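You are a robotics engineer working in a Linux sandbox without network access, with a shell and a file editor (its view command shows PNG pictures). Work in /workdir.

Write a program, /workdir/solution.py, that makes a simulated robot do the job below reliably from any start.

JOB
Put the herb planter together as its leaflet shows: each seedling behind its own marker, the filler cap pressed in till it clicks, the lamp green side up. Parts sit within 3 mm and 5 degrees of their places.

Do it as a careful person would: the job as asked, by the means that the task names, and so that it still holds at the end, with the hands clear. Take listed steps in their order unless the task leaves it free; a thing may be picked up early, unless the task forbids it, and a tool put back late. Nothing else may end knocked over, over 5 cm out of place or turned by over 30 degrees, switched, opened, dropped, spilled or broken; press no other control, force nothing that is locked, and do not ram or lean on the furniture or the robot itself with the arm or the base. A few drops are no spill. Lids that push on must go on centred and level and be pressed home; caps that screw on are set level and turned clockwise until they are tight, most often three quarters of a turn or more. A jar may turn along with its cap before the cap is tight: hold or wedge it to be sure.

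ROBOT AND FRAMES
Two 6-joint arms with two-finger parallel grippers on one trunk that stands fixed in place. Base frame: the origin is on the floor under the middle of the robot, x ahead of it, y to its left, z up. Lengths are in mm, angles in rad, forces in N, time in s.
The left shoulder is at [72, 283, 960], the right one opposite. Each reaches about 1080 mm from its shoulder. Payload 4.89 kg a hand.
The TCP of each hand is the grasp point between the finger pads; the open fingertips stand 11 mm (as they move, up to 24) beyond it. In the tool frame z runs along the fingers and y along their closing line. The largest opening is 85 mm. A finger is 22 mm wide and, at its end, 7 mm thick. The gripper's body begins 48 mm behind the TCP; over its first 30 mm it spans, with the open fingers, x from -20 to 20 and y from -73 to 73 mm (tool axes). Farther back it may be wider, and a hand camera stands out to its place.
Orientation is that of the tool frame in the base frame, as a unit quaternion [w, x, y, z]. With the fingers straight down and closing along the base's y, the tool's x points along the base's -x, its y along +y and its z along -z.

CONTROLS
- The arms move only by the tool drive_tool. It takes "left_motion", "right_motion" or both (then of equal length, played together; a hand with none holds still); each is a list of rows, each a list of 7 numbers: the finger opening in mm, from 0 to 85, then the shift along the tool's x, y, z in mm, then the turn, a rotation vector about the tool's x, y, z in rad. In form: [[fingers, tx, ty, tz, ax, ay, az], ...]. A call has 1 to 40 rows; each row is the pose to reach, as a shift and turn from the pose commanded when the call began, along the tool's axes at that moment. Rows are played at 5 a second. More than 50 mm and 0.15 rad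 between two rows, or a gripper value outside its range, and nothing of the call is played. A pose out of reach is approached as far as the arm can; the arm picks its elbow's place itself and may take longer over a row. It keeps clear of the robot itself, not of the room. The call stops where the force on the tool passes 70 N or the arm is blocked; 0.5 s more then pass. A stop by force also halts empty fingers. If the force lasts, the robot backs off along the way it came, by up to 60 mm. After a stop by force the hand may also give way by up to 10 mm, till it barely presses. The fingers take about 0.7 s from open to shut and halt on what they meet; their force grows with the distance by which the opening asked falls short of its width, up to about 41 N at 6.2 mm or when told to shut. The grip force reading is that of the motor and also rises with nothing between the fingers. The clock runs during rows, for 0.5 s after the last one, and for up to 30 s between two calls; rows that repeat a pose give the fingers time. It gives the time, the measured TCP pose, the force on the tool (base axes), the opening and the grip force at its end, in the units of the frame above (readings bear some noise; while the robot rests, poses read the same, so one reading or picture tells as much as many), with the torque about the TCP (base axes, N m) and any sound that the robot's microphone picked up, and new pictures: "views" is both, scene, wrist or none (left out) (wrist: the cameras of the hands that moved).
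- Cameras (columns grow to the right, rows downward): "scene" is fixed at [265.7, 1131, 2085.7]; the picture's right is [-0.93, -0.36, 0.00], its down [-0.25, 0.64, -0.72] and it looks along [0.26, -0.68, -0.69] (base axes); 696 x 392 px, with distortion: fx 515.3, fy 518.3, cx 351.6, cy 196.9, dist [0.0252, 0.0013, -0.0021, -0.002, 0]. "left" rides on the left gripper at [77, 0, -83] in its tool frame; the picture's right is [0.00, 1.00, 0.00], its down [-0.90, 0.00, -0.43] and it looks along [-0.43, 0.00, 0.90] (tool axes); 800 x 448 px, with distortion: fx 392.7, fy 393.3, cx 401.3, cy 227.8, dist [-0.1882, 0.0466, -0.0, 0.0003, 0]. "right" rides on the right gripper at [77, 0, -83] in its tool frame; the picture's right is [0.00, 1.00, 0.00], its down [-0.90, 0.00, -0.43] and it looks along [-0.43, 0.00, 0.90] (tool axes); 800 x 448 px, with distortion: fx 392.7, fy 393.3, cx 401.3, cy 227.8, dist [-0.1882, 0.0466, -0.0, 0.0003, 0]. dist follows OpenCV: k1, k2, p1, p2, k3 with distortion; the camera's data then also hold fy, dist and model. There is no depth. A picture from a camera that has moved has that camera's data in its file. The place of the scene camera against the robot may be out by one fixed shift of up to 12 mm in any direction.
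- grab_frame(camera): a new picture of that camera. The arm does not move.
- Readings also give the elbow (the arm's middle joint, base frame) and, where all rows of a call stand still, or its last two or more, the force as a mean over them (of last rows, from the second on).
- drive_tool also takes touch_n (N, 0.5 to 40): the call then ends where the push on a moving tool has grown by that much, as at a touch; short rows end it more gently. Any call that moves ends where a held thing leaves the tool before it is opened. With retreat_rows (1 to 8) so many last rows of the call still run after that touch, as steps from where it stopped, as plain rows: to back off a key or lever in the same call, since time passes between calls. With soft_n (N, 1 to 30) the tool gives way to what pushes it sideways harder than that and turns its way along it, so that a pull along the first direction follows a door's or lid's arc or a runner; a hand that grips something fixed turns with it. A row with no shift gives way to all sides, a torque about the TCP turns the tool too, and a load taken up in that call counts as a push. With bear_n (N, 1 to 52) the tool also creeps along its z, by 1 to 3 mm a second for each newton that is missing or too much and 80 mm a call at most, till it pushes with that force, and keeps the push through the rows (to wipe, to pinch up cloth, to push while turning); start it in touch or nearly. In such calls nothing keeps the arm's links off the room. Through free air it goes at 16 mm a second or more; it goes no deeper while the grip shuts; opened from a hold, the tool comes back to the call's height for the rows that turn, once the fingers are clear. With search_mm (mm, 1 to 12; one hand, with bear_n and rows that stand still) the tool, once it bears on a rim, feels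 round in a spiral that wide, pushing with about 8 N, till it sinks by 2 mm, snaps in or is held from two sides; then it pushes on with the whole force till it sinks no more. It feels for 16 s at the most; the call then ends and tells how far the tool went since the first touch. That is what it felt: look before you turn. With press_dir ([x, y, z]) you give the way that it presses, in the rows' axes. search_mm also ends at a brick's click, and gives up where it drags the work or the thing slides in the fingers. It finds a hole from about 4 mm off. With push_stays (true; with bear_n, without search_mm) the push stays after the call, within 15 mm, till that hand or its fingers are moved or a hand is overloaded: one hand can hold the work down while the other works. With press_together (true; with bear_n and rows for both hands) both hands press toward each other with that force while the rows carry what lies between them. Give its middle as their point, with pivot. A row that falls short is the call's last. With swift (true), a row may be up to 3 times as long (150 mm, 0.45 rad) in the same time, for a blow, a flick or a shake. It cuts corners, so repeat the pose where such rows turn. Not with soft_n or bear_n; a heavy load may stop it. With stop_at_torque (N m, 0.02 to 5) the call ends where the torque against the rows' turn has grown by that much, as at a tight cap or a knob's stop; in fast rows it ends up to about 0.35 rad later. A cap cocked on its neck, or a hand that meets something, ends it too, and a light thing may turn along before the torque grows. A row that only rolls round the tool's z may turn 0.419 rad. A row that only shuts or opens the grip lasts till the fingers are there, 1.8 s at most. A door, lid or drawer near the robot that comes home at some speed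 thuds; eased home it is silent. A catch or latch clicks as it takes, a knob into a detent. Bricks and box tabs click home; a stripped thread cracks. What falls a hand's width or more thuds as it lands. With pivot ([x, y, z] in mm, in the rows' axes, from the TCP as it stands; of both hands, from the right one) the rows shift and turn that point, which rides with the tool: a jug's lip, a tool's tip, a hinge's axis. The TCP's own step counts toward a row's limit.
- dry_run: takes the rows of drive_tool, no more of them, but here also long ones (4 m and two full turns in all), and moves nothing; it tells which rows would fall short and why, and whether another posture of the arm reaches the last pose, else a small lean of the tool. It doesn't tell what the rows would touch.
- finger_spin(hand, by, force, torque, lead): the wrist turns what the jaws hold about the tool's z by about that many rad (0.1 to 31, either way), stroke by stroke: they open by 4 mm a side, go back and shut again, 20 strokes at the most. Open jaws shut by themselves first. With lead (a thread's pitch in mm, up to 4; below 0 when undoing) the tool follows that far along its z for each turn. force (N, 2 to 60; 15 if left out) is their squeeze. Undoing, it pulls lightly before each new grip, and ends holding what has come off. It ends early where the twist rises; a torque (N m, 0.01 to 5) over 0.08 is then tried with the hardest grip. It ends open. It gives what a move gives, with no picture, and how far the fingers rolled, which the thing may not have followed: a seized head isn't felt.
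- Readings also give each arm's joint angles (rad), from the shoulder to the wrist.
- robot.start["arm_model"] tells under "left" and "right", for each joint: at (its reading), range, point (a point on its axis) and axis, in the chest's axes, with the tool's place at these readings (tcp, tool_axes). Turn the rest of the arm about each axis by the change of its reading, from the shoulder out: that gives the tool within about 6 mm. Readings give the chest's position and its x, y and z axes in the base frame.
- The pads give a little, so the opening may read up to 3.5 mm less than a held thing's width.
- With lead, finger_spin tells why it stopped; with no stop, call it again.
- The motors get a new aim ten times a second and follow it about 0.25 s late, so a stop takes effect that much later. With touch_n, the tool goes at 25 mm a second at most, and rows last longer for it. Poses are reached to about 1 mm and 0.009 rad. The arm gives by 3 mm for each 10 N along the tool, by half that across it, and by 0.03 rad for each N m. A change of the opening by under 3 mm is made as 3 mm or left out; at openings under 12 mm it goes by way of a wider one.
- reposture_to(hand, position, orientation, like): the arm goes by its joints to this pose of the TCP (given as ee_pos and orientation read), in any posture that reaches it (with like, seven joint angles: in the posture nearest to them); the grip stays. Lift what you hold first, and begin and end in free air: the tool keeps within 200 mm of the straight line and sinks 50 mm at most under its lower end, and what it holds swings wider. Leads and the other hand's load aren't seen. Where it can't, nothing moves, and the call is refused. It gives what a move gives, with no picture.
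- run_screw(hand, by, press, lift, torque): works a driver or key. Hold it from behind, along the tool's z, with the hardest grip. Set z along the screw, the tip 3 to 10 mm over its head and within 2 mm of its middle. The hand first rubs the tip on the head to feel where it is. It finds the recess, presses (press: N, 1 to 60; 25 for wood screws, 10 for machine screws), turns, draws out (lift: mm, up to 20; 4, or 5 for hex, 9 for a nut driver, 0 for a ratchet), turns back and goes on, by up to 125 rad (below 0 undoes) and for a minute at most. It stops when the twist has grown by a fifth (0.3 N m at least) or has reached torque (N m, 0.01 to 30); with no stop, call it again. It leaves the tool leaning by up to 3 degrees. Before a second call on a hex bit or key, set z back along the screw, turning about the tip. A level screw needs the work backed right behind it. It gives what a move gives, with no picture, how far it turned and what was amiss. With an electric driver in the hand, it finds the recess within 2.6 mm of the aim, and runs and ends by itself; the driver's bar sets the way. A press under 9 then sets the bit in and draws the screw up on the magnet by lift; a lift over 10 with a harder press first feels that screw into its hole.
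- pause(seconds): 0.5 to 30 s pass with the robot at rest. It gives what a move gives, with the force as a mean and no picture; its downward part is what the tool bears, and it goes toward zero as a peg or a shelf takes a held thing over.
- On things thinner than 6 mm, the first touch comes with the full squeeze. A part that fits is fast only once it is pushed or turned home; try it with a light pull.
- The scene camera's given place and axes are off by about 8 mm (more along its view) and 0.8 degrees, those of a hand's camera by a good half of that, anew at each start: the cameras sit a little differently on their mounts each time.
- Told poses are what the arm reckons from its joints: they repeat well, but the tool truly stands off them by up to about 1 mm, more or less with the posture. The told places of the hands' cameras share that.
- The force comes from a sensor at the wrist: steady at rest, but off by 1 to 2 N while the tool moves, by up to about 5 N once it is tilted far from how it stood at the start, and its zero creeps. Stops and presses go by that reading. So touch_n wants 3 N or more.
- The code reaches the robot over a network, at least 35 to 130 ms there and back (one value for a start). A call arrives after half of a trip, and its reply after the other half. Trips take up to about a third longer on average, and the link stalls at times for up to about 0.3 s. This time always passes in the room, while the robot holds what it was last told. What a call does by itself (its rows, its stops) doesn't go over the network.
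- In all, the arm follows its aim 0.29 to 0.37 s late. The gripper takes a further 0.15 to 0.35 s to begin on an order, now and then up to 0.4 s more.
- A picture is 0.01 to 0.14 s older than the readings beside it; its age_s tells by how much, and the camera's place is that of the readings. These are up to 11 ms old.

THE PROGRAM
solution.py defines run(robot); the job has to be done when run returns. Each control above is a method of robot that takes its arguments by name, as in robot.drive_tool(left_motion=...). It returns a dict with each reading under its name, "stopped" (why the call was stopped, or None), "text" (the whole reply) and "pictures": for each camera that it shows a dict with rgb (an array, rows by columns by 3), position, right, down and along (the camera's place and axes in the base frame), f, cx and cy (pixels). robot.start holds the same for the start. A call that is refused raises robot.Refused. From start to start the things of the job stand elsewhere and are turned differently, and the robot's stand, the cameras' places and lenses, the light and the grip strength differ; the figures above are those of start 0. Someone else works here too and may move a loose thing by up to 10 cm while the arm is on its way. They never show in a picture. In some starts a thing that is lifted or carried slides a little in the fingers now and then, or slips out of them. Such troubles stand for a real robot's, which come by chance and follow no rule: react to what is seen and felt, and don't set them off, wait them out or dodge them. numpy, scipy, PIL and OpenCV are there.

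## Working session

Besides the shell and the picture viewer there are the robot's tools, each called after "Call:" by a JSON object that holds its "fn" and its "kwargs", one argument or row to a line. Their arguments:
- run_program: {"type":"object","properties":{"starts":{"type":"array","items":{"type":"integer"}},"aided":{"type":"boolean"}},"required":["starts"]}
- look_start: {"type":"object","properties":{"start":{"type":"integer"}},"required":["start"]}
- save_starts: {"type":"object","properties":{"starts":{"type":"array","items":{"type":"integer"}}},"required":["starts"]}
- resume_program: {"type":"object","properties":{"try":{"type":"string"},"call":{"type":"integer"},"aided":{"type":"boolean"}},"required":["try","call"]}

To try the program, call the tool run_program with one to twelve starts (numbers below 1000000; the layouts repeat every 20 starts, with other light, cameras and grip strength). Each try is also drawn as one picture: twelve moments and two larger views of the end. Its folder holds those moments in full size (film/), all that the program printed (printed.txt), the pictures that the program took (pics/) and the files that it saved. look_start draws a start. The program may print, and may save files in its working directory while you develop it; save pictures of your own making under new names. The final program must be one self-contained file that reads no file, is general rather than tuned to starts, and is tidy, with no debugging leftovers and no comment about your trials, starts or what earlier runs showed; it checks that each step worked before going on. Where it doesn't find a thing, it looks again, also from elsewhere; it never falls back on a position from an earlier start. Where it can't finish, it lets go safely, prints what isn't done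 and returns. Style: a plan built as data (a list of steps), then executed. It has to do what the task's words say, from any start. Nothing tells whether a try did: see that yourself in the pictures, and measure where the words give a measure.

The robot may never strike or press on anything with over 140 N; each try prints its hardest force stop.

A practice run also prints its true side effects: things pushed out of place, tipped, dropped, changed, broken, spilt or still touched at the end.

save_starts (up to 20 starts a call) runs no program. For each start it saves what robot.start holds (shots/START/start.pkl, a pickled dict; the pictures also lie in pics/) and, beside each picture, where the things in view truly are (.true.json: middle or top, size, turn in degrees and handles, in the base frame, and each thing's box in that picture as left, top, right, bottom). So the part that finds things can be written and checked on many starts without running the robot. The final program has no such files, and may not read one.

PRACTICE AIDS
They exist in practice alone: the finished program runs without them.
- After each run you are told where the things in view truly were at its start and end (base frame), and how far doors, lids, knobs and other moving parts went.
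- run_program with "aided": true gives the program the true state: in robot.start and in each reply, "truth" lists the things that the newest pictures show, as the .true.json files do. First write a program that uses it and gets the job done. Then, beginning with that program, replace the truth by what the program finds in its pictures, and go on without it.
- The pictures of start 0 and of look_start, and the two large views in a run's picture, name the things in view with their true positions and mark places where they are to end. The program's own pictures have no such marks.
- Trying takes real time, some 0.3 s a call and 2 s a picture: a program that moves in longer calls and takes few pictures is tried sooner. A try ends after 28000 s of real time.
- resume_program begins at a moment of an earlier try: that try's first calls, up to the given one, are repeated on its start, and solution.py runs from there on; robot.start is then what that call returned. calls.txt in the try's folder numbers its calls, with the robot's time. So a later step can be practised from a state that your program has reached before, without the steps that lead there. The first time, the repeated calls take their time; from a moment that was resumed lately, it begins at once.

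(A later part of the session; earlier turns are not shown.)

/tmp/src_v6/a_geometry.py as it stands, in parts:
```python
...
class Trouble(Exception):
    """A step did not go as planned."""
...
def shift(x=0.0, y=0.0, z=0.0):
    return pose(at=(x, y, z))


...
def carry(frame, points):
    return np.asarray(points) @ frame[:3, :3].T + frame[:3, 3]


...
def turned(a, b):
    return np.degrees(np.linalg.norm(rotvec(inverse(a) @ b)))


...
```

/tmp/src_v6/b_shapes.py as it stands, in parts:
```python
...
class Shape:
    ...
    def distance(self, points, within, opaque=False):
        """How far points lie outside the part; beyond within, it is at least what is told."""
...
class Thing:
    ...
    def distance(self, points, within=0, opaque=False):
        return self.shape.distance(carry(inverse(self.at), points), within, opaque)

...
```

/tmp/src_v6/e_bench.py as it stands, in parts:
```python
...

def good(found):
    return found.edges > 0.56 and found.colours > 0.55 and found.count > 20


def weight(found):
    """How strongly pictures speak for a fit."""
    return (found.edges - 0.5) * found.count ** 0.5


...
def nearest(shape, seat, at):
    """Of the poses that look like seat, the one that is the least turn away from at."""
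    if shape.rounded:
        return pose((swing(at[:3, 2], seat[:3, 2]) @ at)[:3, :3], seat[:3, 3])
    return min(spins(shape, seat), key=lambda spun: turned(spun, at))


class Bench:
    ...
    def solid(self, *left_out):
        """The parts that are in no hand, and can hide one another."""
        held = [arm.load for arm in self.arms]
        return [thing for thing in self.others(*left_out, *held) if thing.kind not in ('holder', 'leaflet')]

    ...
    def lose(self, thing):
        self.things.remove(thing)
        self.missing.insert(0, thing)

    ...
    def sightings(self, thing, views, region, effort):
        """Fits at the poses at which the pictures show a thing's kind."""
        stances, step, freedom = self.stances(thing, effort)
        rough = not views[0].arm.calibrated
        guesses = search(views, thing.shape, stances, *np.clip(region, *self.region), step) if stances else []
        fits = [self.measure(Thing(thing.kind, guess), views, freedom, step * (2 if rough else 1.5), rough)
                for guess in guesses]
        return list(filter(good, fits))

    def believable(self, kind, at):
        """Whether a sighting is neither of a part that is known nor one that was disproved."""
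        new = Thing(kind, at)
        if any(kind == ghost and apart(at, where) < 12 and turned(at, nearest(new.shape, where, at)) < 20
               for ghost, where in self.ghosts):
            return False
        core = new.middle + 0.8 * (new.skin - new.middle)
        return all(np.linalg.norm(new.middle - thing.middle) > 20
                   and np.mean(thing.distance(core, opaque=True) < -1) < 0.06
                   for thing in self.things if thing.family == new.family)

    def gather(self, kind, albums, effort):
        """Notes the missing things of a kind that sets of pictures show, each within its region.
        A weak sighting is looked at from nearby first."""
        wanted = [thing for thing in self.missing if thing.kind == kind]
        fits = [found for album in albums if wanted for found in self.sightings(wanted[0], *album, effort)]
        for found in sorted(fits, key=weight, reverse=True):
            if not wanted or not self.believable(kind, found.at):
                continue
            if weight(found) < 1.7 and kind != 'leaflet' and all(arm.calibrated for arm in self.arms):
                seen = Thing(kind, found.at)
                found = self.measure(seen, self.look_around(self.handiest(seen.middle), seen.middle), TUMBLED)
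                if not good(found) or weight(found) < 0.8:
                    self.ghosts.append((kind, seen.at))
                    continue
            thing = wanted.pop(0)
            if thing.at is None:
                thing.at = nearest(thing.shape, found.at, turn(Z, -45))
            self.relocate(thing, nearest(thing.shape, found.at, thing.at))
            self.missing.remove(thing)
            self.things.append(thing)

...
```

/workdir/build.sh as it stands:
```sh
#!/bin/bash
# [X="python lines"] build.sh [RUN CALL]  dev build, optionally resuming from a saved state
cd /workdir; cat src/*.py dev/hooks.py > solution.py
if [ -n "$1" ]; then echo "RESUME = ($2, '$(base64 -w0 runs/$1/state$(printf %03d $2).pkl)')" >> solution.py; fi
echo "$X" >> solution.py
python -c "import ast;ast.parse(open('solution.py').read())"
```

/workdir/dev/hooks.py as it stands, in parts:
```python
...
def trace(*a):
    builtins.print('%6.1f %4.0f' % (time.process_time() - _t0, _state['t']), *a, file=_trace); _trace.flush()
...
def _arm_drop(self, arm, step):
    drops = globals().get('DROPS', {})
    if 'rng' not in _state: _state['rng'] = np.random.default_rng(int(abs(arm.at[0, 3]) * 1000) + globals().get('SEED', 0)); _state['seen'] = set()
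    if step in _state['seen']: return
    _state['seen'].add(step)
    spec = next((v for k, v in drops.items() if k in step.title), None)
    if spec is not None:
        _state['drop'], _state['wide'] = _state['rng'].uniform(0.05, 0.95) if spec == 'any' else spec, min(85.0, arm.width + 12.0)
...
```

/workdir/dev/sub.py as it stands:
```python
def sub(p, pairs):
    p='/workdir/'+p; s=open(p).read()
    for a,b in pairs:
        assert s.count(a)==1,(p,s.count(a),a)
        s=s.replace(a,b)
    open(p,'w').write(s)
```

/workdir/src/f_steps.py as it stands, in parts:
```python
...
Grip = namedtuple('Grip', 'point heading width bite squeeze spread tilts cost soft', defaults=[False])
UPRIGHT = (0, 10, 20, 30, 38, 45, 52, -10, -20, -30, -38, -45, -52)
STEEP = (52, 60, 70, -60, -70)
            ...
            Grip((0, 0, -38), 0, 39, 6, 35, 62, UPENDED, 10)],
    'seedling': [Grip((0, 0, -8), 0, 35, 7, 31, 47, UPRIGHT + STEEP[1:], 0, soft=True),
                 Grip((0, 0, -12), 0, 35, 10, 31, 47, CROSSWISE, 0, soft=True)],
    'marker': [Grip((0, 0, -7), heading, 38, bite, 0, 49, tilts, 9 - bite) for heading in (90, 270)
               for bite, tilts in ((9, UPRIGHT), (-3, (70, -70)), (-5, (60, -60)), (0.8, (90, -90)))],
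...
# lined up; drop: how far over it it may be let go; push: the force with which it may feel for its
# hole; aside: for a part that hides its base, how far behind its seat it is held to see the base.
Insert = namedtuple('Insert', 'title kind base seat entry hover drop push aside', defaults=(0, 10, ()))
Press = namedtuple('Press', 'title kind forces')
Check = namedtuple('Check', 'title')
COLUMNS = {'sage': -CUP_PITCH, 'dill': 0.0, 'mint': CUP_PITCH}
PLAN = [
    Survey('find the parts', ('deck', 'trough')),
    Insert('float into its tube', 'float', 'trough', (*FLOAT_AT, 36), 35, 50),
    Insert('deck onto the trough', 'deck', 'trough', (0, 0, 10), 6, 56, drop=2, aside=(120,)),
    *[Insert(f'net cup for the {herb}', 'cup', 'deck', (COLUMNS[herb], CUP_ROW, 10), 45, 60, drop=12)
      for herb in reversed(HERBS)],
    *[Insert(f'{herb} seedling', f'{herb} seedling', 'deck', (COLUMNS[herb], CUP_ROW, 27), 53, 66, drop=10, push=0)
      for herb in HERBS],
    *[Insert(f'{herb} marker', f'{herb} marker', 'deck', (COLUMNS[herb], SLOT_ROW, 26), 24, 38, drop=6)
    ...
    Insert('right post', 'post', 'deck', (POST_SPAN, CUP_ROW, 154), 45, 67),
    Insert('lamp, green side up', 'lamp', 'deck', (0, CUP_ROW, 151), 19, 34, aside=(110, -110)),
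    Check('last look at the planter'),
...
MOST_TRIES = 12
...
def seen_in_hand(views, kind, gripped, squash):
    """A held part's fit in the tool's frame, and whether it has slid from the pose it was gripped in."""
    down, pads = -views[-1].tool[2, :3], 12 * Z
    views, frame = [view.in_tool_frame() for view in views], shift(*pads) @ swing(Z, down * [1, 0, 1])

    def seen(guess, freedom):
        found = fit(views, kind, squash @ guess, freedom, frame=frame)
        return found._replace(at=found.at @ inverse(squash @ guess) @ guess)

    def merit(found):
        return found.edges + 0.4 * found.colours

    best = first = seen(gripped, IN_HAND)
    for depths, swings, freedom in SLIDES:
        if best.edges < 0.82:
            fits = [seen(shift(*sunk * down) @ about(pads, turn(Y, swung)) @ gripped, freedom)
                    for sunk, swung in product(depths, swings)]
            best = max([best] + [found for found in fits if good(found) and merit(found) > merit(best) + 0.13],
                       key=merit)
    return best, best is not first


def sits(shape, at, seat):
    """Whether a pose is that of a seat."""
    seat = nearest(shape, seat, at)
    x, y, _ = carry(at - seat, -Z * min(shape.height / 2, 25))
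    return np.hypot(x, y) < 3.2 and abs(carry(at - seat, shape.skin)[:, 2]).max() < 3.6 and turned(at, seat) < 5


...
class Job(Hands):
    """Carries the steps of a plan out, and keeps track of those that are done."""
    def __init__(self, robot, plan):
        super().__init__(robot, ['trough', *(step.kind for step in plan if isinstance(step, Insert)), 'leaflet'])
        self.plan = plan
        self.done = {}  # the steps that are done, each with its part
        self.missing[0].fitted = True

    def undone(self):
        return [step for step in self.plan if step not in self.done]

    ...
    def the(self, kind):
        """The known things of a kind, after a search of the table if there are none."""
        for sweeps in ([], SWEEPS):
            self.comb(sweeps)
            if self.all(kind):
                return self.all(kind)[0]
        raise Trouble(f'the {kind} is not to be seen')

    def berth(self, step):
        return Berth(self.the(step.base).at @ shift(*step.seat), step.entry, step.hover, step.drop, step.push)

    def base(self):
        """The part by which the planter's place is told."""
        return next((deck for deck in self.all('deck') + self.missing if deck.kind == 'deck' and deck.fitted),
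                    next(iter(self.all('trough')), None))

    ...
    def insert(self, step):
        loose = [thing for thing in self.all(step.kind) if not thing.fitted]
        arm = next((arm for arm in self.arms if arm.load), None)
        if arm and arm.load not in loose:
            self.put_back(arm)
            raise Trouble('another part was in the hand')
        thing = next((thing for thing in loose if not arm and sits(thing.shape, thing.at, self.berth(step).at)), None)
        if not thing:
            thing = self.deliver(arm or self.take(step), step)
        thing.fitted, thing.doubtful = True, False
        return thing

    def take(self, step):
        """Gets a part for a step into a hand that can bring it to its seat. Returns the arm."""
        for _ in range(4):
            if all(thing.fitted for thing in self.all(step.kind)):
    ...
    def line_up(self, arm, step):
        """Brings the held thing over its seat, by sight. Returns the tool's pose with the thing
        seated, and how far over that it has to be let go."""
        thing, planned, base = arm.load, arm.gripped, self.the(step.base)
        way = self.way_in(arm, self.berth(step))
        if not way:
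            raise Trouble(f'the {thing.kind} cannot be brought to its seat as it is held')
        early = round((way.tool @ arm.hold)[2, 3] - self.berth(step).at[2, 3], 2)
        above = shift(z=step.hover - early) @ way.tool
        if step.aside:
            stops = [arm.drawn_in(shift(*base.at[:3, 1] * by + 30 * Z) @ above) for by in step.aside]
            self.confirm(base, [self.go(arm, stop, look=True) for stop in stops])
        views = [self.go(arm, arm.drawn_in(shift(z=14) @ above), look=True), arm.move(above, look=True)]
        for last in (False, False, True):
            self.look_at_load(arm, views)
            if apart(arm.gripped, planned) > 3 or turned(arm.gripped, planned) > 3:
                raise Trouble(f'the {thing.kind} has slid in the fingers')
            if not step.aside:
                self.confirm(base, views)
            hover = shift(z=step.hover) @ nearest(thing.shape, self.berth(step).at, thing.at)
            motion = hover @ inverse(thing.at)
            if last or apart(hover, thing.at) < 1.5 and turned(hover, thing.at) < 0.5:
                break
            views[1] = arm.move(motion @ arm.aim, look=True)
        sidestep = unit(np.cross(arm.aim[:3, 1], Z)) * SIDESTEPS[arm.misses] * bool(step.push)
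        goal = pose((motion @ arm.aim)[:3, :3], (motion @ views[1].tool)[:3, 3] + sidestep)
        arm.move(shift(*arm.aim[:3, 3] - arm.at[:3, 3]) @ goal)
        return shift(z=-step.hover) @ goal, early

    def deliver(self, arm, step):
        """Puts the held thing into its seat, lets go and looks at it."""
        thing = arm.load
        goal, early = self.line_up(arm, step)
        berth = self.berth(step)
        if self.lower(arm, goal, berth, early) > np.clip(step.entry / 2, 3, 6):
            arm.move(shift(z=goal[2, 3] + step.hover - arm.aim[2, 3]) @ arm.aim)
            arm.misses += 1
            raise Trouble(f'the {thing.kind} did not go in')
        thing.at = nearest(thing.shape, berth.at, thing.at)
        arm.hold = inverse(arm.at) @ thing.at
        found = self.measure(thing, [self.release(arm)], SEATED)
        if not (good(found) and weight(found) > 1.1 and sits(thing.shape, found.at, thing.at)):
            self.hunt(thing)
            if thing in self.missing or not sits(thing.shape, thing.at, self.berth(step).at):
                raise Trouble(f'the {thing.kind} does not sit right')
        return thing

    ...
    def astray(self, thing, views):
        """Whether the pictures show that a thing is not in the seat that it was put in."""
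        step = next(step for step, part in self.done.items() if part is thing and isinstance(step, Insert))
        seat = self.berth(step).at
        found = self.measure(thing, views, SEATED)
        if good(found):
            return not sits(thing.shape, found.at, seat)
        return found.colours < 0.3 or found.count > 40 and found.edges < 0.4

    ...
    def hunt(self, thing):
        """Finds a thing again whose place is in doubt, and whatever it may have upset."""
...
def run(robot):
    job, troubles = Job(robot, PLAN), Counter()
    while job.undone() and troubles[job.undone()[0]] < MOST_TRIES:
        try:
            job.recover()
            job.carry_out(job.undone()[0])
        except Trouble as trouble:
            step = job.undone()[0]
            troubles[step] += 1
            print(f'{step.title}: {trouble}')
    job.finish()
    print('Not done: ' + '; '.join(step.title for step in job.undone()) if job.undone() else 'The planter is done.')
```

```bash
cd /workdir; PYTHONPATH=dev python3 - <<'EOF'
from sub import sub
sub('src/f_steps.py',[("""            best = max([best] + [found for found in fits if good(found) and merit(found) > merit(best) + 0.13],
                       key=merit)
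""","""            best = max([best] + [found for found in fits if good(found)
                                 and min(found.edges - best.edges, merit(found) - merit(best)) > 0.1], key=merit)
"""),
("""    'seedling': [Grip((0, 0, -8), 0, 35, 7, 31, 47, UPRIGHT + STEEP[1:], 0, soft=True),
""","""    'seedling': [Grip((0, 0, -8), 0, 35, 7, 31, 47, UPRIGHT + STEEP[1:], 0, soft=True),
                 Grip((0, 0, -6), 0, 35, 5, 31, 47, UPRIGHT[:2], 15, soft=True),
"""),
("""# hole; aside: for a part that hides its base, how far behind its seat it is held to see the base.
Insert = namedtuple('Insert', 'title kind base seat entry hover drop push aside', defaults=(0, 10, ()))
""","""# hole; aside: for a part that hides its base, where it is held beside its seat to see the base;
# loose: its seat does not centre it, so it is measured more closely.
Insert = namedtuple('Insert', 'title kind base seat entry hover drop push aside loose', defaults=(0, 10, (), False))
"""),
("drop=2, aside=(120,)),","drop=2, aside=((120, 110),)),"),
("""    *[Insert(f'{herb} seedling', f'{herb} seedling', 'deck', (COLUMNS[herb], CUP_ROW, 27), 53, 66, drop=10, push=0)
      for herb in HERBS],""","""    *[Insert(f'{herb} seedling', f'{herb} seedling', 'deck', (COLUMNS[herb], CUP_ROW, 27), 53, 66,
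             drop=10, push=0, loose=True) for herb in HERBS],"""),
("19, 34, aside=(110, -110)),","19, 34, aside=((120, -110), (-120, -110))),"),
("shift(*base.at[:3, 1] * by + 30 * Z) @ above) for by in step.aside]","shift(*base.at[:3, :3] @ (*by, 30)) @ above) for by in step.aside]"),
("""def sits(shape, at, seat):
    \"\"\"Whether a pose is that of a seat.\"\"\"
    seat = nearest(shape, seat, at)
    x, y, _ = carry(at - seat, -Z * min(shape.height / 2, 25))
    return np.hypot(x, y) < 3.2 and abs(carry(at - seat, shape.skin)[:, 2]).max() < 3.6 and turned(at, seat) < 5
""","""def sits(shape, at, seat, within=3.0):
    \"\"\"Whether a pose is that of a seat, within so many mm, and five degrees for every three of them.\"\"\"
    seat = nearest(shape, seat, at)
    x, y, _ = carry(at - seat, -Z * min(shape.height / 2, 25))
    return max(np.hypot(x, y), abs(carry(at - seat, shape.skin)[:, 2]).max() - 0.8, 0.6 * turned(at, seat)) < within
"""),
("""        self.done = {}  # the steps that are done, each with its part
""","""        self.done = {}  # the steps that are done, each with its part
        self.troubles = Counter()  # how often each step has gone wrong
"""),
("""    def base(self):
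""","""    def seated(self, thing, at, step):
        \"\"\"Whether a pose is a step's seat. A loose part is first tried for better than is needed.\"\"\"
        return sits(thing.shape, at, self.berth(step).at, 2.3 if step.loose and self.troubles[step] < 3 else 3.2)

    def base(self):
"""),
("if not arm and sits(thing.shape, thing.at, self.berth(step).at)), None)","if not arm and self.seated(thing, thing.at, step)), None)"),
("""            arm.misses += 1
            raise""","""            arm.misses += 1
            self.the(step.base).doubtful = arm.misses == (1 if step.aside else 3)
            raise"""),
("""        if not (good(found) and weight(found) > 1.1 and sits(thing.shape, found.at, thing.at)):
            self.hunt(thing)
            if thing in self.missing or not sits(thing.shape, thing.at, self.berth(step).at):
""","""        if step.loose or not (good(found) and weight(found) > 1.1 and self.seated(thing, found.at, step)):
            self.hunt(thing)
            if thing in self.missing or not self.seated(thing, thing.at, step):
"""),
("return not sits(thing.shape, found.at, seat)","return not sits(thing.shape, found.at, seat, 4.5)"),
("""                thing.doubtful = True
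                raise Trouble(f'there is no way to grip the {thing.kind}')
""","""                thing.doubtful = True
                if self.troubles[step] % 3 == 2:
                    self.ghosts.append((thing.kind, thing.at))
                    self.lose(thing)
                raise Trouble(f'there is no way to grip the {thing.kind}')
"""),
("""    job, troubles = Job(robot, PLAN), Counter()
    while job.undone() and troubles[job.undone()[0]] < MOST_TRIES:""","""    job = Job(robot, PLAN)
    while job.undone() and job.troubles[job.undone()[0]] < MOST_TRIES:"""),
("            troubles[step] += 1","            job.troubles[step] += 1"),
])
sub('src/e_bench.py',[("""def good(found):
    return found.edges > 0.56 and""","""def good(found, edges=0.56):
    return found.edges > edges and"""),
("        return list(filter(good, fits))\n","        return [found for found in fits if good(found, 0.56 if rough or effort else 0.46)]\n"),
("""        \"\"\"Whether a sighting is neither of a part that is known nor one that was disproved.\"\"\"
""","""        \"\"\"Whether a sighting is neither of a part that is known nor one that was disproved.
        A part without colours is also easily seen in the edges of others, and then lies within them.\"\"\"
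"""),
("""        core = new.middle + 0.8""","""        axis = carry(at, np.linspace(0, -new.shape.height, 12)[:, None] * Z)
        if not new.shape.patches and any(np.mean(thing.distance(axis, 10) < 5) > 0.4 for thing in self.solid()):
            return False
        core = new.middle + 0.8"""),
("""            if weight(found) < 1.7 and kind != 'leaflet' and all""","""            sure = good(found) and weight(found) > 1.7 and (wanted[0].shape.patches or effort == 0)
            if not sure and kind != 'leaflet' and all"""),
])
EOF
grep -n "def gather(" -A 22 src/e_bench.py; N=6 dev/mocks.sh 0 1 6 19
```

```text
237:    def gather(self, kind, albums, effort):
238-        """Notes the missing things of a kind that sets of pictures show, each within its region.
239-        A weak sighting is looked at from nearby first."""
240-        wanted = [thing for thing in self.missing if thing.kind == kind]
241-        fits = [found for album in albums if wanted for found in self.sightings(wanted[0], *album, effort)]
242-        for found in sorted(fits, key=weight, reverse=True):
243-            if not wanted or not self.believable(kind, found.at):
244-                continue
245-            sure = good(found) and weight(found) > 1.7 and (wanted[0].shape.patches or effort == 0)
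246-            if not sure and kind != 'leaflet' and all(arm.calibrated for arm in self.arms):
247-                seen = Thing(kind, found.at)
248-                found = self.measure(seen, self.look_around(self.handiest(seen.middle), seen.middle), TUMBLED)
249-                if not good(found) or weight(found) < 0.8:
250-                    self.ghosts.append((kind, seen.at))
251-                    continue
252-            thing = wanted.pop(0)
253-            if thing.at is None:
254-                thing.at = nearest(thing.shape, found.at, turn(Z, -45))
255-            self.relocate(thing, nearest(thing.shape, found.at, thing.at))
256-            self.missing.remove(thing)
257-            self.things.append(thing)
258-
259-    def gather_all(self, things, albums, efforts):
      1 == ['1'] ok [] robot 642 s cpu 33 s calls 285 views 119
      1 == ['0'] ok [] robot 716 s cpu 45 s calls 306 views 126
      1 == ['6'] ok [] robot 646 s cpu 35 s calls 286 views 119
      1 == ['19'] ok [] robot 646 s cpu 34 s calls 285 views 119
```

```bash
cd /workdir; PYTHONPATH=dev python3 - <<'EOF'
from sub import sub
sub('src/f_steps.py',[("""                if self.troubles[step] % 3 == 2:
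                    self.ghosts.append((thing.kind, thing.at))
                    self.lose(thing)
""","")])
sub('dev/hooks.py',[("""    drops = globals().get('DROPS', {})
    if 'rng' not in _state: _state['rng'] = np.random.default_rng(int(abs(arm.at[0, 3]) * 1000) + globals().get('SEED', 0)); _state['seen'] = set()
""","""    if 'rng' not in _state:
        _state['rng'] = np.random.default_rng(int(abs(arm.robot.start['left_ee_pos'][0]) * 10) + globals().get('SEED', 0)); _state['seen'] = set()
        _state['drops'] = {**globals().get('DROPS', {}), **{str(_state['rng'].choice(group)): 'any' for group in globals().get('PICK', [])}}; trace('DROPS', _state['drops'])
    drops = _state['drops']
""")])
EOF
X="LIMIT=2600; PICK=[('float','deck onto','cup for the dill'),('dill seedling','dill marker','cap into'),('left post','right post','lamp')]" ./build.sh
```

```text
(no output)
```

Call:
{"fn": "run_program", "kwargs": {
  "starts": [216,201,102,119,104,113],
  "aided": true
}}

```text
start 216: the program ran to its end; ended at 968 s after 222 calls; force stops 0; side effects: none; picture: runs/041_start216/film.png
truly, at the start (base frame, mm): planter trough middle [790.0, 50.0, 787.0], turned -90.0 degrees; water-level float middle [820.0, -370.0, 811.0], turned -90.0 degrees; planter deck middle [790.0, -205.0, 772.0], turned 0.0 degrees; net cup middle [675.0, 330.0, 785.0], turned -90.0 degrees; sage seedling middle [675.0, 255.0, 814.0], turned -90.0 degrees; sage marker middle [675.0, 410.0, 785.0], turned -90.0 degrees; net cup middle [750.0, 330.0, 785.0], turned -90.0 degrees; dill seedling middle [750.0, 255.0, 812.0], turned -90.0 degrees; dill marker middle [750.0, 410.0, 785.0], turned -90.0 degrees; net cup middle [1019.0, 383.0, 777.0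], turned 116.0 degrees; mint seedling middle [825.0, 255.0, 810.0], turned -90.0 degrees; mint marker middle [825.0, 410.0, 785.0], turned -90.0 degrees; lamp post middle [665.0, -370.0, 857.0], turned -90.0 degrees; lamp post middle [735.0, -370.0, 857.0], turned -90.0 degrees; grow lamp middle [790.0, -317.0, 778.0], turned 0.0 degrees; filler cap middle [905.0, -367.0, 767.0], turned 0.0 degrees
truly, at the end (base frame, mm): planter trough middle [790.0, 50.0, 787.0], turned -90.0 degrees; water-level float middle [758.0, 169.0, 809.0], turned -13.0 degrees; planter deck middle [790.0, 50.0, 827.0], turned -90.0 degrees; net cup middle [802.0, -23.0, 817.0], turned -150.0 degrees; sage seedling middle [802.0, 122.0, 850.0], turned -105.0 degrees; sage marker middle [675.0, 410.0, 785.0], turned -90.0 degrees; net cup middle [802.0, 49.0, 817.0], turned 179.0 degrees; dill seedling middle [710.0, 69.0, 767.0], turned 8.0 degrees; dill marker middle [750.0, 410.0, 785.0], turned -90.0 degrees; net cup middle [802.0, 122.0, 817.0], turned 26.0 degrees; mint seedling middle [825.0, 255.0, 810.0], turned -90.0 degrees; mint marker middle [825.0, 410.0, 785.0], turned -90.0 degrees; lamp post middle [665.0, -370.0, 857.0], turned -90.0 degrees; lamp post middle [735.0, -370.0, 857.0], turned -90.0 degrees; grow lamp middle [790.0, -317.0, 778.0], turned 0.0 degrees; filler cap middle [905.0, -367.0, 767.0], turned 0.0 degrees
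deck onto the trough: the deck has slid in the fingers
deck onto the trough: the right arm was stopped in row 9 (right hand): the held thing left the tool; the commanded pose is now the measured one
deck onto the trough: the deck has left the right hand
deck onto the trough: the left arm was stopped in row 7 (left hand): the held thing left the tool; the commanded pose is now the measured one
deck onto the trough: the deck has left the left hand
net cup for the dill: the left arm was stopped: the held thing left the tool (dev)
net cup for the dill: the cup has left the left hand
net cup for the sage: the cup is not where it was
dill seedling: the left arm was stopped: the held thing left the tool (dev)
dill seedling: the dill seedling has left the left hand
dill seedling: there is no way to grip the dill seedling
dill seedling: there is no way to grip the dill seedling
dill seedling: there is no way to grip the dill seedling
dill seedling: there is no way to grip the dill seedling
dill seedling: there is no way to grip the dill seedling
dill seedling: there is no way to grip the dill seedling
dill seedling: there is no way to grip the dill seedling
dill seedling: there is no way to grip the dill seedling
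dill seedling: there is no way to grip the dill seedling
dill seedling: there is no way to grip the dill seedling
Not done: dill seedling; mint seedling; sage marker; dill marker; mint marker; filler cap into its hole; filler cap pressed till it clicks; left post; right post; lamp, green side up; last look at the planter

start 201: the program ran to its end; ended at 544 s after 134 calls; force stops 0; side effects: none; picture: runs/041_start201/film.png
truly, at the start (base frame, mm): planter trough middle [790.0, 50.0, 787.0], turned -90.0 degrees; water-level float middle [820.0, -370.0, 811.0], turned -90.0 degrees; planter deck middle [790.0, -205.0, 772.0], turned 0.0 degrees; net cup middle [675.0, 330.0, 785.0], turned -90.0 degrees; sage seedling middle [675.0, 255.0, 814.0], turned -90.0 degrees; sage marker middle [675.0, 410.0, 785.0], turned -90.0 degrees; net cup middle [750.0, 330.0, 785.0], turned -90.0 degrees; dill seedling middle [750.0, 255.0, 812.0], turned -90.0 degrees; dill marker middle [750.0, 410.0, 785.0], turned -90.0 degrees; net cup middle [1014.0, 385.0, 777.0], turned -29.0 degrees; mint seedling middle [825.0, 255.0, 810.0], turned -90.0 degrees; mint marker middle [825.0, 410.0, 785.0], turned -90.0 degrees; lamp post middle [665.0, -370.0, 857.0], turned -90.0 degrees; lamp post middle [735.0, -370.0, 857.0], turned -90.0 degrees; grow lamp middle [790.0, -317.0, 778.0], turned 0.0 degrees; filler cap middle [905.0, -367.0, 767.0], turned 0.0 degrees
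truly, at the end (base frame, mm): planter trough middle [790.0, 50.0, 787.0], turned -90.0 degrees; water-level float middle [759.0, 170.0, 809.0], turned -87.0 degrees; planter deck middle [911.0, -29.0, 763.0], turned -90.0 degrees; net cup middle [675.0, 330.0, 785.0], turned -90.0 degrees; sage seedling middle [675.0, 255.0, 814.0], turned -90.0 degrees; sage marker middle [675.0, 410.0, 785.0], turned -90.0 degrees; net cup middle [750.0, 330.0, 785.0], turned -90.0 degrees; dill seedling middle [750.0, 255.0, 812.0], turned -90.0 degrees; dill marker middle [750.0, 410.0, 785.0], turned -90.0 degrees; net cup middle [1014.0, 385.0, 777.0], turned -29.0 degrees; mint seedling middle [825.0, 255.0, 810.0], turned -90.0 degrees; mint marker middle [825.0, 410.0, 785.0], turned -90.0 degrees; lamp post middle [665.0, -370.0, 857.0], turned -90.0 degrees; lamp post middle [735.0, -370.0, 857.0], turned -90.0 degrees; grow lamp middle [790.0, -317.0, 778.0], turned 0.0 degrees; filler cap middle [905.0, -367.0, 767.0], turned 0.0 degrees
float into its tube: the right arm was stopped: the held thing left the tool (dev)
float into its tube: the float has left the right hand
deck onto the trough: the right arm was stopped in row 6 (right hand): the held thing left the tool; the commanded pose is now the measured one
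deck onto the trough: the deck has left the right hand
deck onto the trough: the right arm was stopped in row 4 (right hand): the held thing left the tool; the commanded pose is now the measured one
deck onto the trough: the deck has left the right hand
deck onto the trough: the right arm was stopped in row 4 (right hand): the held thing left the tool; the commanded pose is now the measured one
deck onto the trough: the deck has left the right hand
deck onto the trough: the right arm was stopped in row 6 (right hand): the held thing left the tool; the commanded pose is now the measured one
deck onto the trough: the deck has left the right hand
deck onto the trough: there is no way to grip the deck
deck onto the trough: there is no way to grip the deck
deck onto the trough: there is no way to grip the deck
deck onto the trough: there is no way to grip the deck
Not done: deck onto the trough; net cup for the mint; net cup for the dill; net cup for the sage; sage seedling; dill seedling; mint seedling; sage marker; dill marker; mint marker; filler cap into its hole; filler cap pressed till it clicks; left post; right post; lamp, green side up; last look at the planter

start 102: the program ran to its end; ended at 428 s after 82 calls; force stops 0; side effects: none; picture: runs/041_start102/film.png
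truly, at the start (base frame, mm): planter trough middle [790.0, 50.0, 787.0], turned -90.0 degrees; water-level float middle [820.0, -370.0, 811.0], turned -90.0 degrees; planter deck middle [790.0, -205.0, 772.0], turned 0.0 degrees; net cup middle [675.0, 330.0, 785.0], turned -90.0 degrees; sage seedling middle [675.0, 255.0, 814.0], turned -90.0 degrees; sage marker middle [675.0, 410.0, 785.0], turned -90.0 degrees; net cup middle [750.0, 330.0, 785.0], turned -90.0 degrees; dill seedling middle [750.0, 255.0, 812.0], turned -90.0 degrees; dill marker middle [750.0, 410.0, 785.0], turned -90.0 degrees; net cup middle [920.0, 309.0, 777.0], turned -134.0 degrees; mint seedling middle [825.0, 255.0, 810.0], turned -90.0 degrees; mint marker middle [825.0, 410.0, 785.0], turned -90.0 degrees; lamp post middle [665.0, -370.0, 857.0], turned -90.0 degrees; lamp post middle [735.0, -370.0, 857.0], turned -90.0 degrees; grow lamp middle [790.0, -317.0, 778.0], turned 0.0 degrees; filler cap middle [905.0, -367.0, 767.0], turned 0.0 degrees
truly, at the end (base frame, mm): planter trough middle [790.0, 50.0, 787.0], turned -90.0 degrees; water-level float middle [757.0, 169.0, 809.0], turned -15.0 degrees; planter deck middle [898.0, -70.0, 798.0], turned -85.0 degrees; net cup middle [675.0, 330.0, 785.0], turned -90.0 degrees; sage seedling middle [675.0, 255.0, 814.0], turned -90.0 degrees; sage marker middle [675.0, 410.0, 785.0], turned -90.0 degrees; net cup middle [750.0, 330.0, 785.0], turned -90.0 degrees; dill seedling middle [750.0, 255.0, 812.0], turned -90.0 degrees; dill marker middle [750.0, 410.0, 785.0], turned -90.0 degrees; net cup middle [920.0, 309.0, 777.0], turned -134.0 degrees; mint seedling middle [825.0, 255.0, 810.0], turned -90.0 degrees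; mint marker middle [825.0, 410.0, 785.0], turned -90.0 degrees; lamp post middle [665.0, -370.0, 857.0], turned -90.0 degrees; lamp post middle [735.0, -370.0, 857.0], turned -90.0 degrees; grow lamp middle [790.0, -317.0, 778.0], turned 0.0 degrees; filler cap middle [905.0, -367.0, 767.0], turned 0.0 degrees
deck onto the trough: the right arm was stopped: the held thing left the tool (dev)
deck onto the trough: the deck has left the right hand
deck onto the trough: there is no way to grip the deck
deck onto the trough: there is no way to grip the deck
deck onto the trough: there is no way to grip the deck
deck onto the trough: there is no way to grip the deck
deck onto the trough: there is no way to grip the deck
deck onto the trough: there is no way to grip the deck
deck onto the trough: there is no way to grip the deck
deck onto the trough: there is no way to grip the deck
deck onto the trough: there is no way to grip the deck
deck onto the trough: there is no way to grip the deck
Not done: deck onto the trough; net cup for the mint; net cup for the dill; net cup for the sage; sage seedling; dill seedling; mint seedling; sage marker; dill marker; mint marker; filler cap into its hole; filler cap pressed till it clicks; left post; right post; lamp, green side up; last look at the planter

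start 119: the program ran to its end; ended at 1220 s after 386 calls; force stops 0; side effects: herb post0 on the floor; picture: runs/041_start119/film.png
truly, at the start (base frame, mm): planter trough middle [790.0, 50.0, 787.0], turned -90.0 degrees; water-level float middle [820.0, -370.0, 811.0], turned -90.0 degrees; planter deck middle [790.0, -205.0, 772.0], turned 0.0 degrees; net cup middle [663.0, 329.0, 785.0], turned -86.0 degrees; sage seedling middle [668.0, 254.0, 814.0], turned -86.0 degrees; sage marker middle [658.0, 409.0, 785.0], turned -86.0 degrees; net cup middle [738.0, 334.0, 785.0], turned -86.0 degrees; dill seedling middle [743.0, 259.0, 812.0], turned -86.0 degrees; dill marker middle [733.0, 413.0, 785.0], turned -86.0 degrees; net cup middle [813.0, 338.0, 785.0], turned -86.0 degrees; mint seedling middle [818.0, 263.0, 810.0], turned -86.0 degrees; mint marker middle [808.0, 418.0, 785.0], turned -86.0 degrees; lamp post middle [665.0, -370.0, 857.0], turned -90.0 degrees; lamp post middle [735.0, -370.0, 857.0], turned -90.0 degrees; grow lamp middle [790.0, -317.0, 778.0], turned 0.0 degrees; filler cap middle [905.0, -367.0, 767.0], turned 0.0 degrees
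truly, at the end (base frame, mm): planter trough middle [790.0, 50.0, 787.0], turned -90.0 degrees; water-level float middle [758.0, 170.0, 809.0], turned -15.0 degrees; planter deck middle [790.0, 50.0, 827.0], turned -90.0 degrees; net cup middle [802.0, -21.0, 817.0], turned -58.0 degrees; sage seedling middle [802.0, 122.0, 850.0], turned -100.0 degrees; sage marker middle [750.0, 122.0, 836.0], turned -90.0 degrees; net cup middle [801.0, 50.0, 817.0], turned -178.0 degrees; dill seedling middle [802.0, 51.0, 848.0], turned -126.0 degrees; dill marker middle [750.0, 49.0, 836.0], turned -89.0 degrees; net cup middle [802.0, 122.0, 817.0], turned -88.0 degrees; mint seedling middle [802.0, -23.0, 846.0], turned -131.0 degrees; mint marker middle [750.0, -22.0, 836.0], turned -90.0 degrees; lamp post middle [748.0, -548.0, 7.0], turned 163.0 degrees; lamp post middle [802.0, 181.0, 889.0], turned -60.0 degrees; grow lamp middle [790.0, -317.0, 778.0], turned 0.0 degrees; filler cap middle [759.0, -71.0, 838.0], turned 136.0 degrees
deck onto the trough: the right arm was stopped: the held thing left the tool (dev)
deck onto the trough: the deck has left the right hand
dill seedling: the left arm was stopped: the held thing left the tool (dev)
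dill seedling: the dill seedling has left the left hand
mint seedling: the mint seedling does not sit right
right post: the right arm was stopped: the held thing left the tool (dev)
right post: the post has left the right hand
right post: there is no way to grip the post
right post: there is no way to grip the post
right post: there is no way to grip the post
right post: there is no way to grip the post
right post: there is no way to grip the post
right post: there is no way to grip the post
right post: there is no way to grip the post
right post: there is no way to grip the post
right post: there is no way to grip the post
right post: there is no way to grip the post
Not done: right post; lamp, green side up; last look at the planter

start 104: the program ran to its end; ended at 2603 s after 611 calls; force stops 0; side effects: herb post0 on the floor; picture: runs/041_start104/film.png
truly, at the start (base frame, mm): planter trough middle [790.0, -50.0, 787.0], turned -90.0 degrees; water-level float middle [834.0, -470.0, 811.0], turned -90.0 degrees; planter deck middle [803.0, -305.0, 772.0], turned 0.0 degrees; net cup middle [675.0, 230.0, 785.0], turned -90.0 degrees; sage seedling middle [675.0, 155.0, 814.0], turned -90.0 degrees; sage marker middle [675.0, 310.0, 785.0], turned -90.0 degrees; net cup middle [750.0, 230.0, 785.0], turned -90.0 degrees; dill seedling middle [750.0, 155.0, 812.0], turned -90.0 degrees; dill marker middle [750.0, 310.0, 785.0], turned -90.0 degrees; net cup middle [907.0, 280.0, 773.0], turned 158.0 degrees; mint seedling middle [825.0, 155.0, 810.0], turned -90.0 degrees; mint marker middle [825.0, 310.0, 785.0], turned -90.0 degrees; lamp post middle [679.0, -470.0, 857.0], turned -90.0 degrees; lamp post middle [749.0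, -470.0, 857.0], turned -90.0 degrees; grow lamp middle [804.0, -417.0, 778.0], turned 0.0 degrees; filler cap middle [919.0, -466.0, 767.0], turned 0.0 degrees
truly, at the end (base frame, mm): planter trough middle [790.0, -50.0, 787.0], turned -90.0 degrees; water-level float middle [759.0, 71.0, 809.0], turned -145.0 degrees; planter deck middle [790.0, -49.0, 827.0], turned -90.0 degrees; net cup middle [802.0, -122.0, 817.0], turned -120.0 degrees; sage seedling middle [800.0, 24.0, 850.0], turned -90.0 degrees; sage marker middle [750.0, 23.0, 836.0], turned -90.0 degrees; net cup middle [803.0, -49.0, 817.0], turned -91.0 degrees; dill seedling middle [803.0, -49.0, 848.0], turned -131.0 degrees; dill marker middle [750.0, -49.0, 836.0], turned -90.0 degrees; net cup middle [802.0, 23.0, 817.0], turned 121.0 degrees; mint seedling middle [803.0, -121.0, 846.0], turned -137.0 degrees; mint marker middle [749.0, -122.0, 836.0], turned -90.0 degrees; lamp post middle [731.0, -448.0, 7.0], turned -103.0 degrees; lamp post middle [802.0, 81.0, 889.0], turned -46.0 degrees; grow lamp middle [804.0, -417.0, 778.0], turned 0.0 degrees; filler cap middle [759.0, -170.0, 838.0], turned 137.0 degrees
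float into its tube: the right arm was stopped: the held thing left the tool (dev)
float into its tube: the float has left the right hand
dill seedling: the left arm was stopped: the held thing left the tool (dev)
dill seedling: the dill seedling has left the left hand
dill marker: the dill marker did not go in
left post: the right arm was stopped: the held thing left the tool (dev)
left post: the post has left the right hand
right post: no post is to be seen
right post: the post is not where it was
right post: the post is not where it was
right post: the post is not where it was
right post: the post is not where it was
right post: the post is not where it was
right post: the post is not where it was
dev stop

start 113: the program ran to its end; ended at 622 s after 140 calls; force stops 0; side effects: none; picture: runs/041_start113/film.png
truly, at the start (base frame, mm): planter trough middle [790.0, 50.0, 787.0], turned -90.0 degrees; water-level float middle [820.0, -370.0, 811.0], turned -90.0 degrees; planter deck middle [790.0, -205.0, 772.0], turned 0.0 degrees; net cup middle [675.0, 330.0, 785.0], turned -90.0 degrees; sage seedling middle [675.0, 255.0, 814.0], turned -90.0 degrees; sage marker middle [675.0, 410.0, 785.0], turned -90.0 degrees; net cup middle [750.0, 330.0, 785.0], turned -90.0 degrees; dill seedling middle [750.0, 255.0, 812.0], turned -90.0 degrees; dill marker middle [750.0, 410.0, 785.0], turned -90.0 degrees; net cup middle [796.0, 515.0, 777.0], turned -116.0 degrees; mint seedling middle [825.0, 255.0, 810.0], turned -90.0 degrees; mint marker middle [825.0, 410.0, 785.0], turned -90.0 degrees; lamp post middle [665.0, -370.0, 857.0], turned -90.0 degrees; lamp post middle [735.0, -370.0, 857.0], turned -90.0 degrees; grow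 lamp middle [790.0, -317.0, 778.0], turned 0.0 degrees; filler cap middle [905.0, -367.0, 767.0], turned 0.0 degrees
truly, at the end (base frame, mm): planter trough middle [790.0, 50.0, 787.0], turned -90.0 degrees; water-level float middle [757.0, 170.0, 809.0], turned -15.0 degrees; planter deck middle [790.0, 50.0, 827.0], turned -90.0 degrees; net cup middle [700.0, 281.0, 781.0], turned -123.0 degrees; sage seedling middle [675.0, 255.0, 814.0], turned -92.0 degrees; sage marker middle [675.0, 410.0, 785.0], turned -90.0 degrees; net cup middle [802.0, 50.0, 817.0], turned -178.0 degrees; dill seedling middle [750.0, 255.0, 812.0], turned -90.0 degrees; dill marker middle [750.0, 410.0, 785.0], turned -90.0 degrees; net cup middle [801.0, -22.0, 817.0], turned -146.0 degrees; mint seedling middle [825.0, 255.0, 810.0], turned -90.0 degrees; mint marker middle [825.0, 410.0, 785.0], turned -90.0 degrees; lamp post middle [665.0, -370.0, 857.0], turned -90.0 degrees; lamp post middle [735.0, -370.0, 857.0], turned -90.0 degrees; grow lamp middle [790.0, -317.0, 778.0], turned 0.0 degrees; filler cap middle [905.0, -367.0, 767.0], turned 0.0 degrees
net cup for the dill: the left arm was stopped: the held thing left the tool (dev)
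net cup for the dill: the cup has left the left hand
net cup for the sage: there is no way to grip the cup
net cup for the sage: there is no way to grip the cup
net cup for the sage: there is no way to grip the cup
net cup for the sage: there is no way to grip the cup
net cup for the sage: there is no way to grip the cup
net cup for the sage: there is no way to grip the cup
net cup for the sage: there is no way to grip the cup
net cup for the sage: there is no way to grip the cup
net cup for the sage: there is no way to grip the cup
net cup for the sage: there is no way to grip the cup
net cup for the sage: there is no way to grip the cup
net cup for the sage: there is no way to grip the cup
Not done: net cup for the sage; sage seedling; dill seedling; mint seedling; sage marker; dill marker; mint marker; filler cap into its hole; filler cap pressed till it clicks; left post; right post; lamp, green side up; last look at the planter
```

```bash
cd /workdir; sed -n '/STATE .* deck onto/,$p' runs/041_start201/trace.txt | grep -v -E " view |searched" | cut -c1-200 | head -70
```

```text
 135.5  287 STATE 65 deck onto the trough
 135.5  287 FETCH deck [ 790.67 -205.26  781.4 ] right cost 8.5 ((0, -34.4, -4), 0, 51, 4.5) tilt 0 slack 173 roll -4
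 135.7  297   OFF call 67 right aim [ 790.49 -239.71  863.89] off [ 1.41 -1.49 -0.89] [-0.26  0.   -0.21]
 135.8  297   fit#165 deck [38] [ 790.53 -205.27  781.22] d [-0.15 -0.01 -0.18] [-0.01 -0.05  0.04] e0.95 c0.92 n143 
 135.8  302   call 69 right {'touch_n': 5} [791.1, -240.3, 793.4] F [-0.6, 0.0, 1.2] w 62.0 62.1 0.1 
 135.8  303   call 70 right {} [791.0, -240.3, 793.3] F [-0.5, 0.0, 1.4] w 62.0 62.1 0.0 
 135.9  303   fit#166 deck [39] [ 790.47 -204.79  780.88] d [-0.06  0.48 -0.34] [-0.   -0.05 -0.  ] e0.97 c0.97 n84 
 136.0  303   fit#167 deck [38, 39] [ 790.4  -205.18  781.25] d [-0.07 -0.39  0.37] [-0.01 -0.06 -0.01] e0.86 c0.95 n226 
 136.0  306   call 72 right {} [790.4, -239.6, 793.6] F [-1.4, 0.3, 1.9] w 0.0 50.9 40.7 
 136.1  308   fit#168 deck [40] [ 0.27 34.96 12.39] d [0.25 0.56 0.15] [-0.13 -0.05 -0.13] e0.94 c0.97 n78 HAND
 136.1  310   call 74 right {} [790.8, -238.1, 933.8] F [-0.9, 0.6, 1.0] w 0.0 35.5 1.4 {'stopped': 'stopped in row 6 (right hand): the held thing left the tool; the commanded pose is now the measured
 136.1  310 PRINT deck onto the trough: the right arm was stopped in row 6 (right hand): the held thing left the tool; the commanded pose is now the measured one
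 136.1  311   call 75 right {} [791.0, -238.0, 933.5] F [-0.9, 0.4, 0.3] w 0.0 0.0 31.8 
 136.2  311   fit#169 deck [41] [ 0.05 35.02 11.75] d [ 0.03  0.62 -0.49] [-0.18  0.09  0.01] e0.25 c0.30 n65 HAND
 136.7  311 PRINT deck onto the trough: the deck has left the right hand
 136.7  314   call 77 right {} [791.0, -238.0, 933.5] F [-0.9, 0.1, 0.6] w 62.0 62.4 0.0 
 136.8  315 HUNT deck [ 791.15 -203.12  920.9 ]
 137.2  332   fit#195 deck [43, 44, 45] [ 791.25 -201.73  921.02] d [0.1  1.39 0.12] [0.   0.12 0.43] e0.17 c0.53 n472 
 137.3  332   fit#196 lamp [43, 44, 45] [ 790.75 -317.25  787.45] d [-0.03 -0.02 -0.04] [-0.01 -0.02  0.04] e0.99 c0.97 n623 
 137.3  332 LOSE deck [ 791.15 -203.12  920.9 ]
 138.5  332   fit#197 deck [43, 44, 45] [ 791.49 -178.7   781.34] d [ 2.29 -1.55  0.85] [ 0.04 -0.07 -0.23] e0.98 c1.00 n608 
 138.6  332   fit#198 deck [43, 44, 45] [ 719.4  -178.38  781.25] d [ 0.2  -1.23  0.77] [ 0.04 -0.13 -0.25] e0.58 c0.83 n569 
 139.3  332   fit#205 trough [43, 44, 45] [790.99  49.87 826.03] d [0.95 0.69 1.61] [-0.04 -0.01 -0.14] e0.93 c0.99 n237 
 139.3  332 HUNTED deck [ 791.49 -178.7   781.34] [-0. -0.  1.] []
 139.3  332   TRUTH deck [791.0, -178.0, 772.0] tilt 0 yaw 0.0 mine [ 791.5  -178.69  773.34] 0
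 139.3  332 STATE 81 deck onto the trough
 139.4  332 FETCH deck [ 791.49 -178.7   781.34] right cost 8.5 ((0, -34.4, -4), 0, 51, 4.5) tilt 0 slack 165 roll -6
 139.5  341   fit#206 deck [46] [ 791.37 -178.45  781.2 ] d [-0.12  0.25 -0.13] [-0.   -0.05  0.01] e0.97 c0.92 n144 
 139.5  346   call 84 right {'touch_n': 5} [791.2, -212.9, 794.2] F [-0.8, -0.6, 0.6] w 62.0 62.4 0.0 
 139.5  347   call 85 right {} [791.3, -212.9, 794.4] F [-1.0, -0.4, 0.8] w 62.0 62.4 0.2 
 139.6  347   fit#207 deck [47] [ 791.07 -178.45  781.06] d [-0.3  -0.01 -0.15] [-0.   -0.05 -0.  ] e0.97 c0.97 n84 
 139.7  347   fit#208 deck [46, 47] [ 791.29 -178.45  781.1 ] d [0.22 0.01 0.04] [-0.   -0.09 -0.01] e0.98 c0.95 n229 
 139.7  349   call 86 right {} [791.2, -213.0, 794.4] F [-1.0, -0.1, 0.8] w 0.0 50.9 41.4 
 139.7  350   call 87 right {} [790.9, -212.7, 850.5] F [-0.7, -0.2, 0.6] w 0.0 40.3 0.1 {'stopped': 'stopped in row 4 (right hand): the held thing left the tool; the commanded pose is now the measure
 139.7  350 PRINT deck onto the trough: the right arm was stopped in row 4 (right hand): the held thing left the tool; the commanded pose is now the measured one
 139.7  352   call 88 right {} [790.9, -212.6, 850.1] F [-0.8, -0.2, 1.0] w 0.0 0.0 30.5 
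 139.8  352   fit#209 deck [48] [ 0.1  35.17 13.92] d [-0.06  0.77  0.63] [0.12 0.27 0.19] e0.18 c0.53 n67 HAND
 140.3  352 PRINT deck onto the trough: the deck has left the right hand
 140.3  355   call 90 right {} [790.9, -212.6, 850.2] F [-0.4, -0.1, 0.8] w 62.0 61.6 0.0 
 140.3  356 HUNT deck [ 790.77 -178.2   836.81]
 140.8  373   fit#235 lamp [50, 51, 52] [ 790.67 -317.22  787.27] d [-0.07  0.03 -0.18] [-0.   -0.03 -0.02] e0.99 c0.97 n597 
 140.9  373   fit#236 deck [50, 51, 52] [ 790.21 -179.21  838.75] d [-0.56 -1.01  1.95] [ 2.51  0.41 -0.25] e0.17 c0.59 n576 
 140.9  373 LOSE deck [ 790.77 -178.2   836.81]
 142.1  373   fit#237 deck [50, 51, 52] [ 792.8  -179.46  781.21] d [-3.    0.74  0.73] [ 0.07 -0.1  -0.43] e0.97 c1.00 n597 
 142.9  373   fit#245 trough [50, 51, 52] [790.69  50.01 826.28] d [-0.29  0.14  0.25] [0.04 0.02 0.12] e0.88 c0.99 n276 
 142.9  373 HUNTED deck [ 792.8  -179.46  781.21] [-0. -0.  1.] []
 142.9  373   TRUTH deck [792.0, -179.0, 772.0] tilt 0 yaw 0.0 mine [ 792.82 -179.45  773.21] 0
 142.9  373 STATE 94 deck onto the trough
 143.0  373 FETCH deck [ 792.8  -179.46  781.21] right cost 8.5 ((0, -34.4, -4), 0, 51, 4.5) tilt 0 slack 164 roll -6
 143.1  382   fit#246 deck [53] [ 792.49 -179.38  781.3 ] d [-0.31  0.08  0.08] [-0.   -0.05  0.03] e0.98 c0.98 n145 
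 143.1  387   call 97 right {'touch_n': 5} [792.6, -213.7, 793.7] F [-0.7, 0.1, 0.9] w 62.0 62.4 0.1 
 143.1  388   call 98 right {} [792.6, -213.7, 793.8] F [-0.9, 0.1, 0.7] w 62.0 62.4 0.1 
 143.2  388   fit#247 deck [54] [ 792.47 -179.25  781.12] d [-0.02  0.12 -0.18] [ 0.   -0.05 -0.01] e0.97 c0.97 n84 
 143.3  388   fit#248 deck [53, 54] [ 792.49 -179.32  781.18] d [ 0.01 -0.06  0.07] [ 0.01 -0.09 -0.  ] e0.99 c0.99 n229 
 143.3  390   call 99 right {} [792.5, -213.8, 794.0] F [-1.2, 0.0, 0.9] w 0.0 50.9 41.0 
 143.3  391   call 100 right {} [792.1, -213.4, 849.6] F [-0.4, -0.5, 0.4] w 0.0 28.0 2.4 {'stopped': 'stopped in row 4 (right hand): the held thing left the tool; the commanded pose is now the measur
 143.3  391 PRINT deck onto the trough: the right arm was stopped in row 4 (right hand): the held thing left the tool; the commanded pose is now the measured one
 143.3  393   call 101 right {} [792.2, -213.4, 849.4] F [-0.6, -0.4, 0.5] w 0.0 0.0 33.3 
 143.4  393   fit#249 deck [55] [ 0.35 35.19 12.86] d [-0.04  0.79  0.23] [ 0.02 -0.14  0.16] e0.15 c0.34 n66 HAND
 143.9  393 PRINT deck onto the trough: the deck has left the right hand
 143.9  396   call 103 right {} [792.2, -213.4, 849.5] F [-0.5, -0.2, 0.6] w 62.0 62.7 0.0 
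 143.9  397 HUNT deck [ 792.1  -179.    836.77]
 144.4  414   fit#275 lamp [57, 58, 59] [ 790.6  -317.24  787.35] d [-0.07 -0.02  0.08] [ 0.   -0.02 -0.  ] e0.99 c0.97 n599 
 144.5  414   fit#276 deck [57, 58, 59] [ 791.99 -179.07  836.51] d [-0.11 -0.08 -0.26] [-0.09 -0.19  0.63] e0.17 c0.57 n574 
 144.5  414 LOSE deck [ 792.1  -179.    836.77]
 145.7  414   fit#277 deck [57, 58, 59] [ 793.35 -179.67  781.24] d [3.2  1.33 0.76] [ 0.03 -0.07 -0.12] e0.97 c1.00 n596 
 146.5  414   fit#285 trough [57, 58, 59] [790.64  49.9  826.32] d [-0.05 -0.11  0.04] [ 0.05  0.03 -0.01] e0.89 c0.99 n274 
 146.5  414 HUNTED deck [ 793.35 -179.67  781.24] [-0. -0.  1.] []
 146.5  414   TRUTH deck [793.0, -179.0, 772.0] tilt 0 yaw 0.0 mine [ 793.35 -179.67  773.24] 0
 146.5  414 STATE 107 deck onto the trough
```

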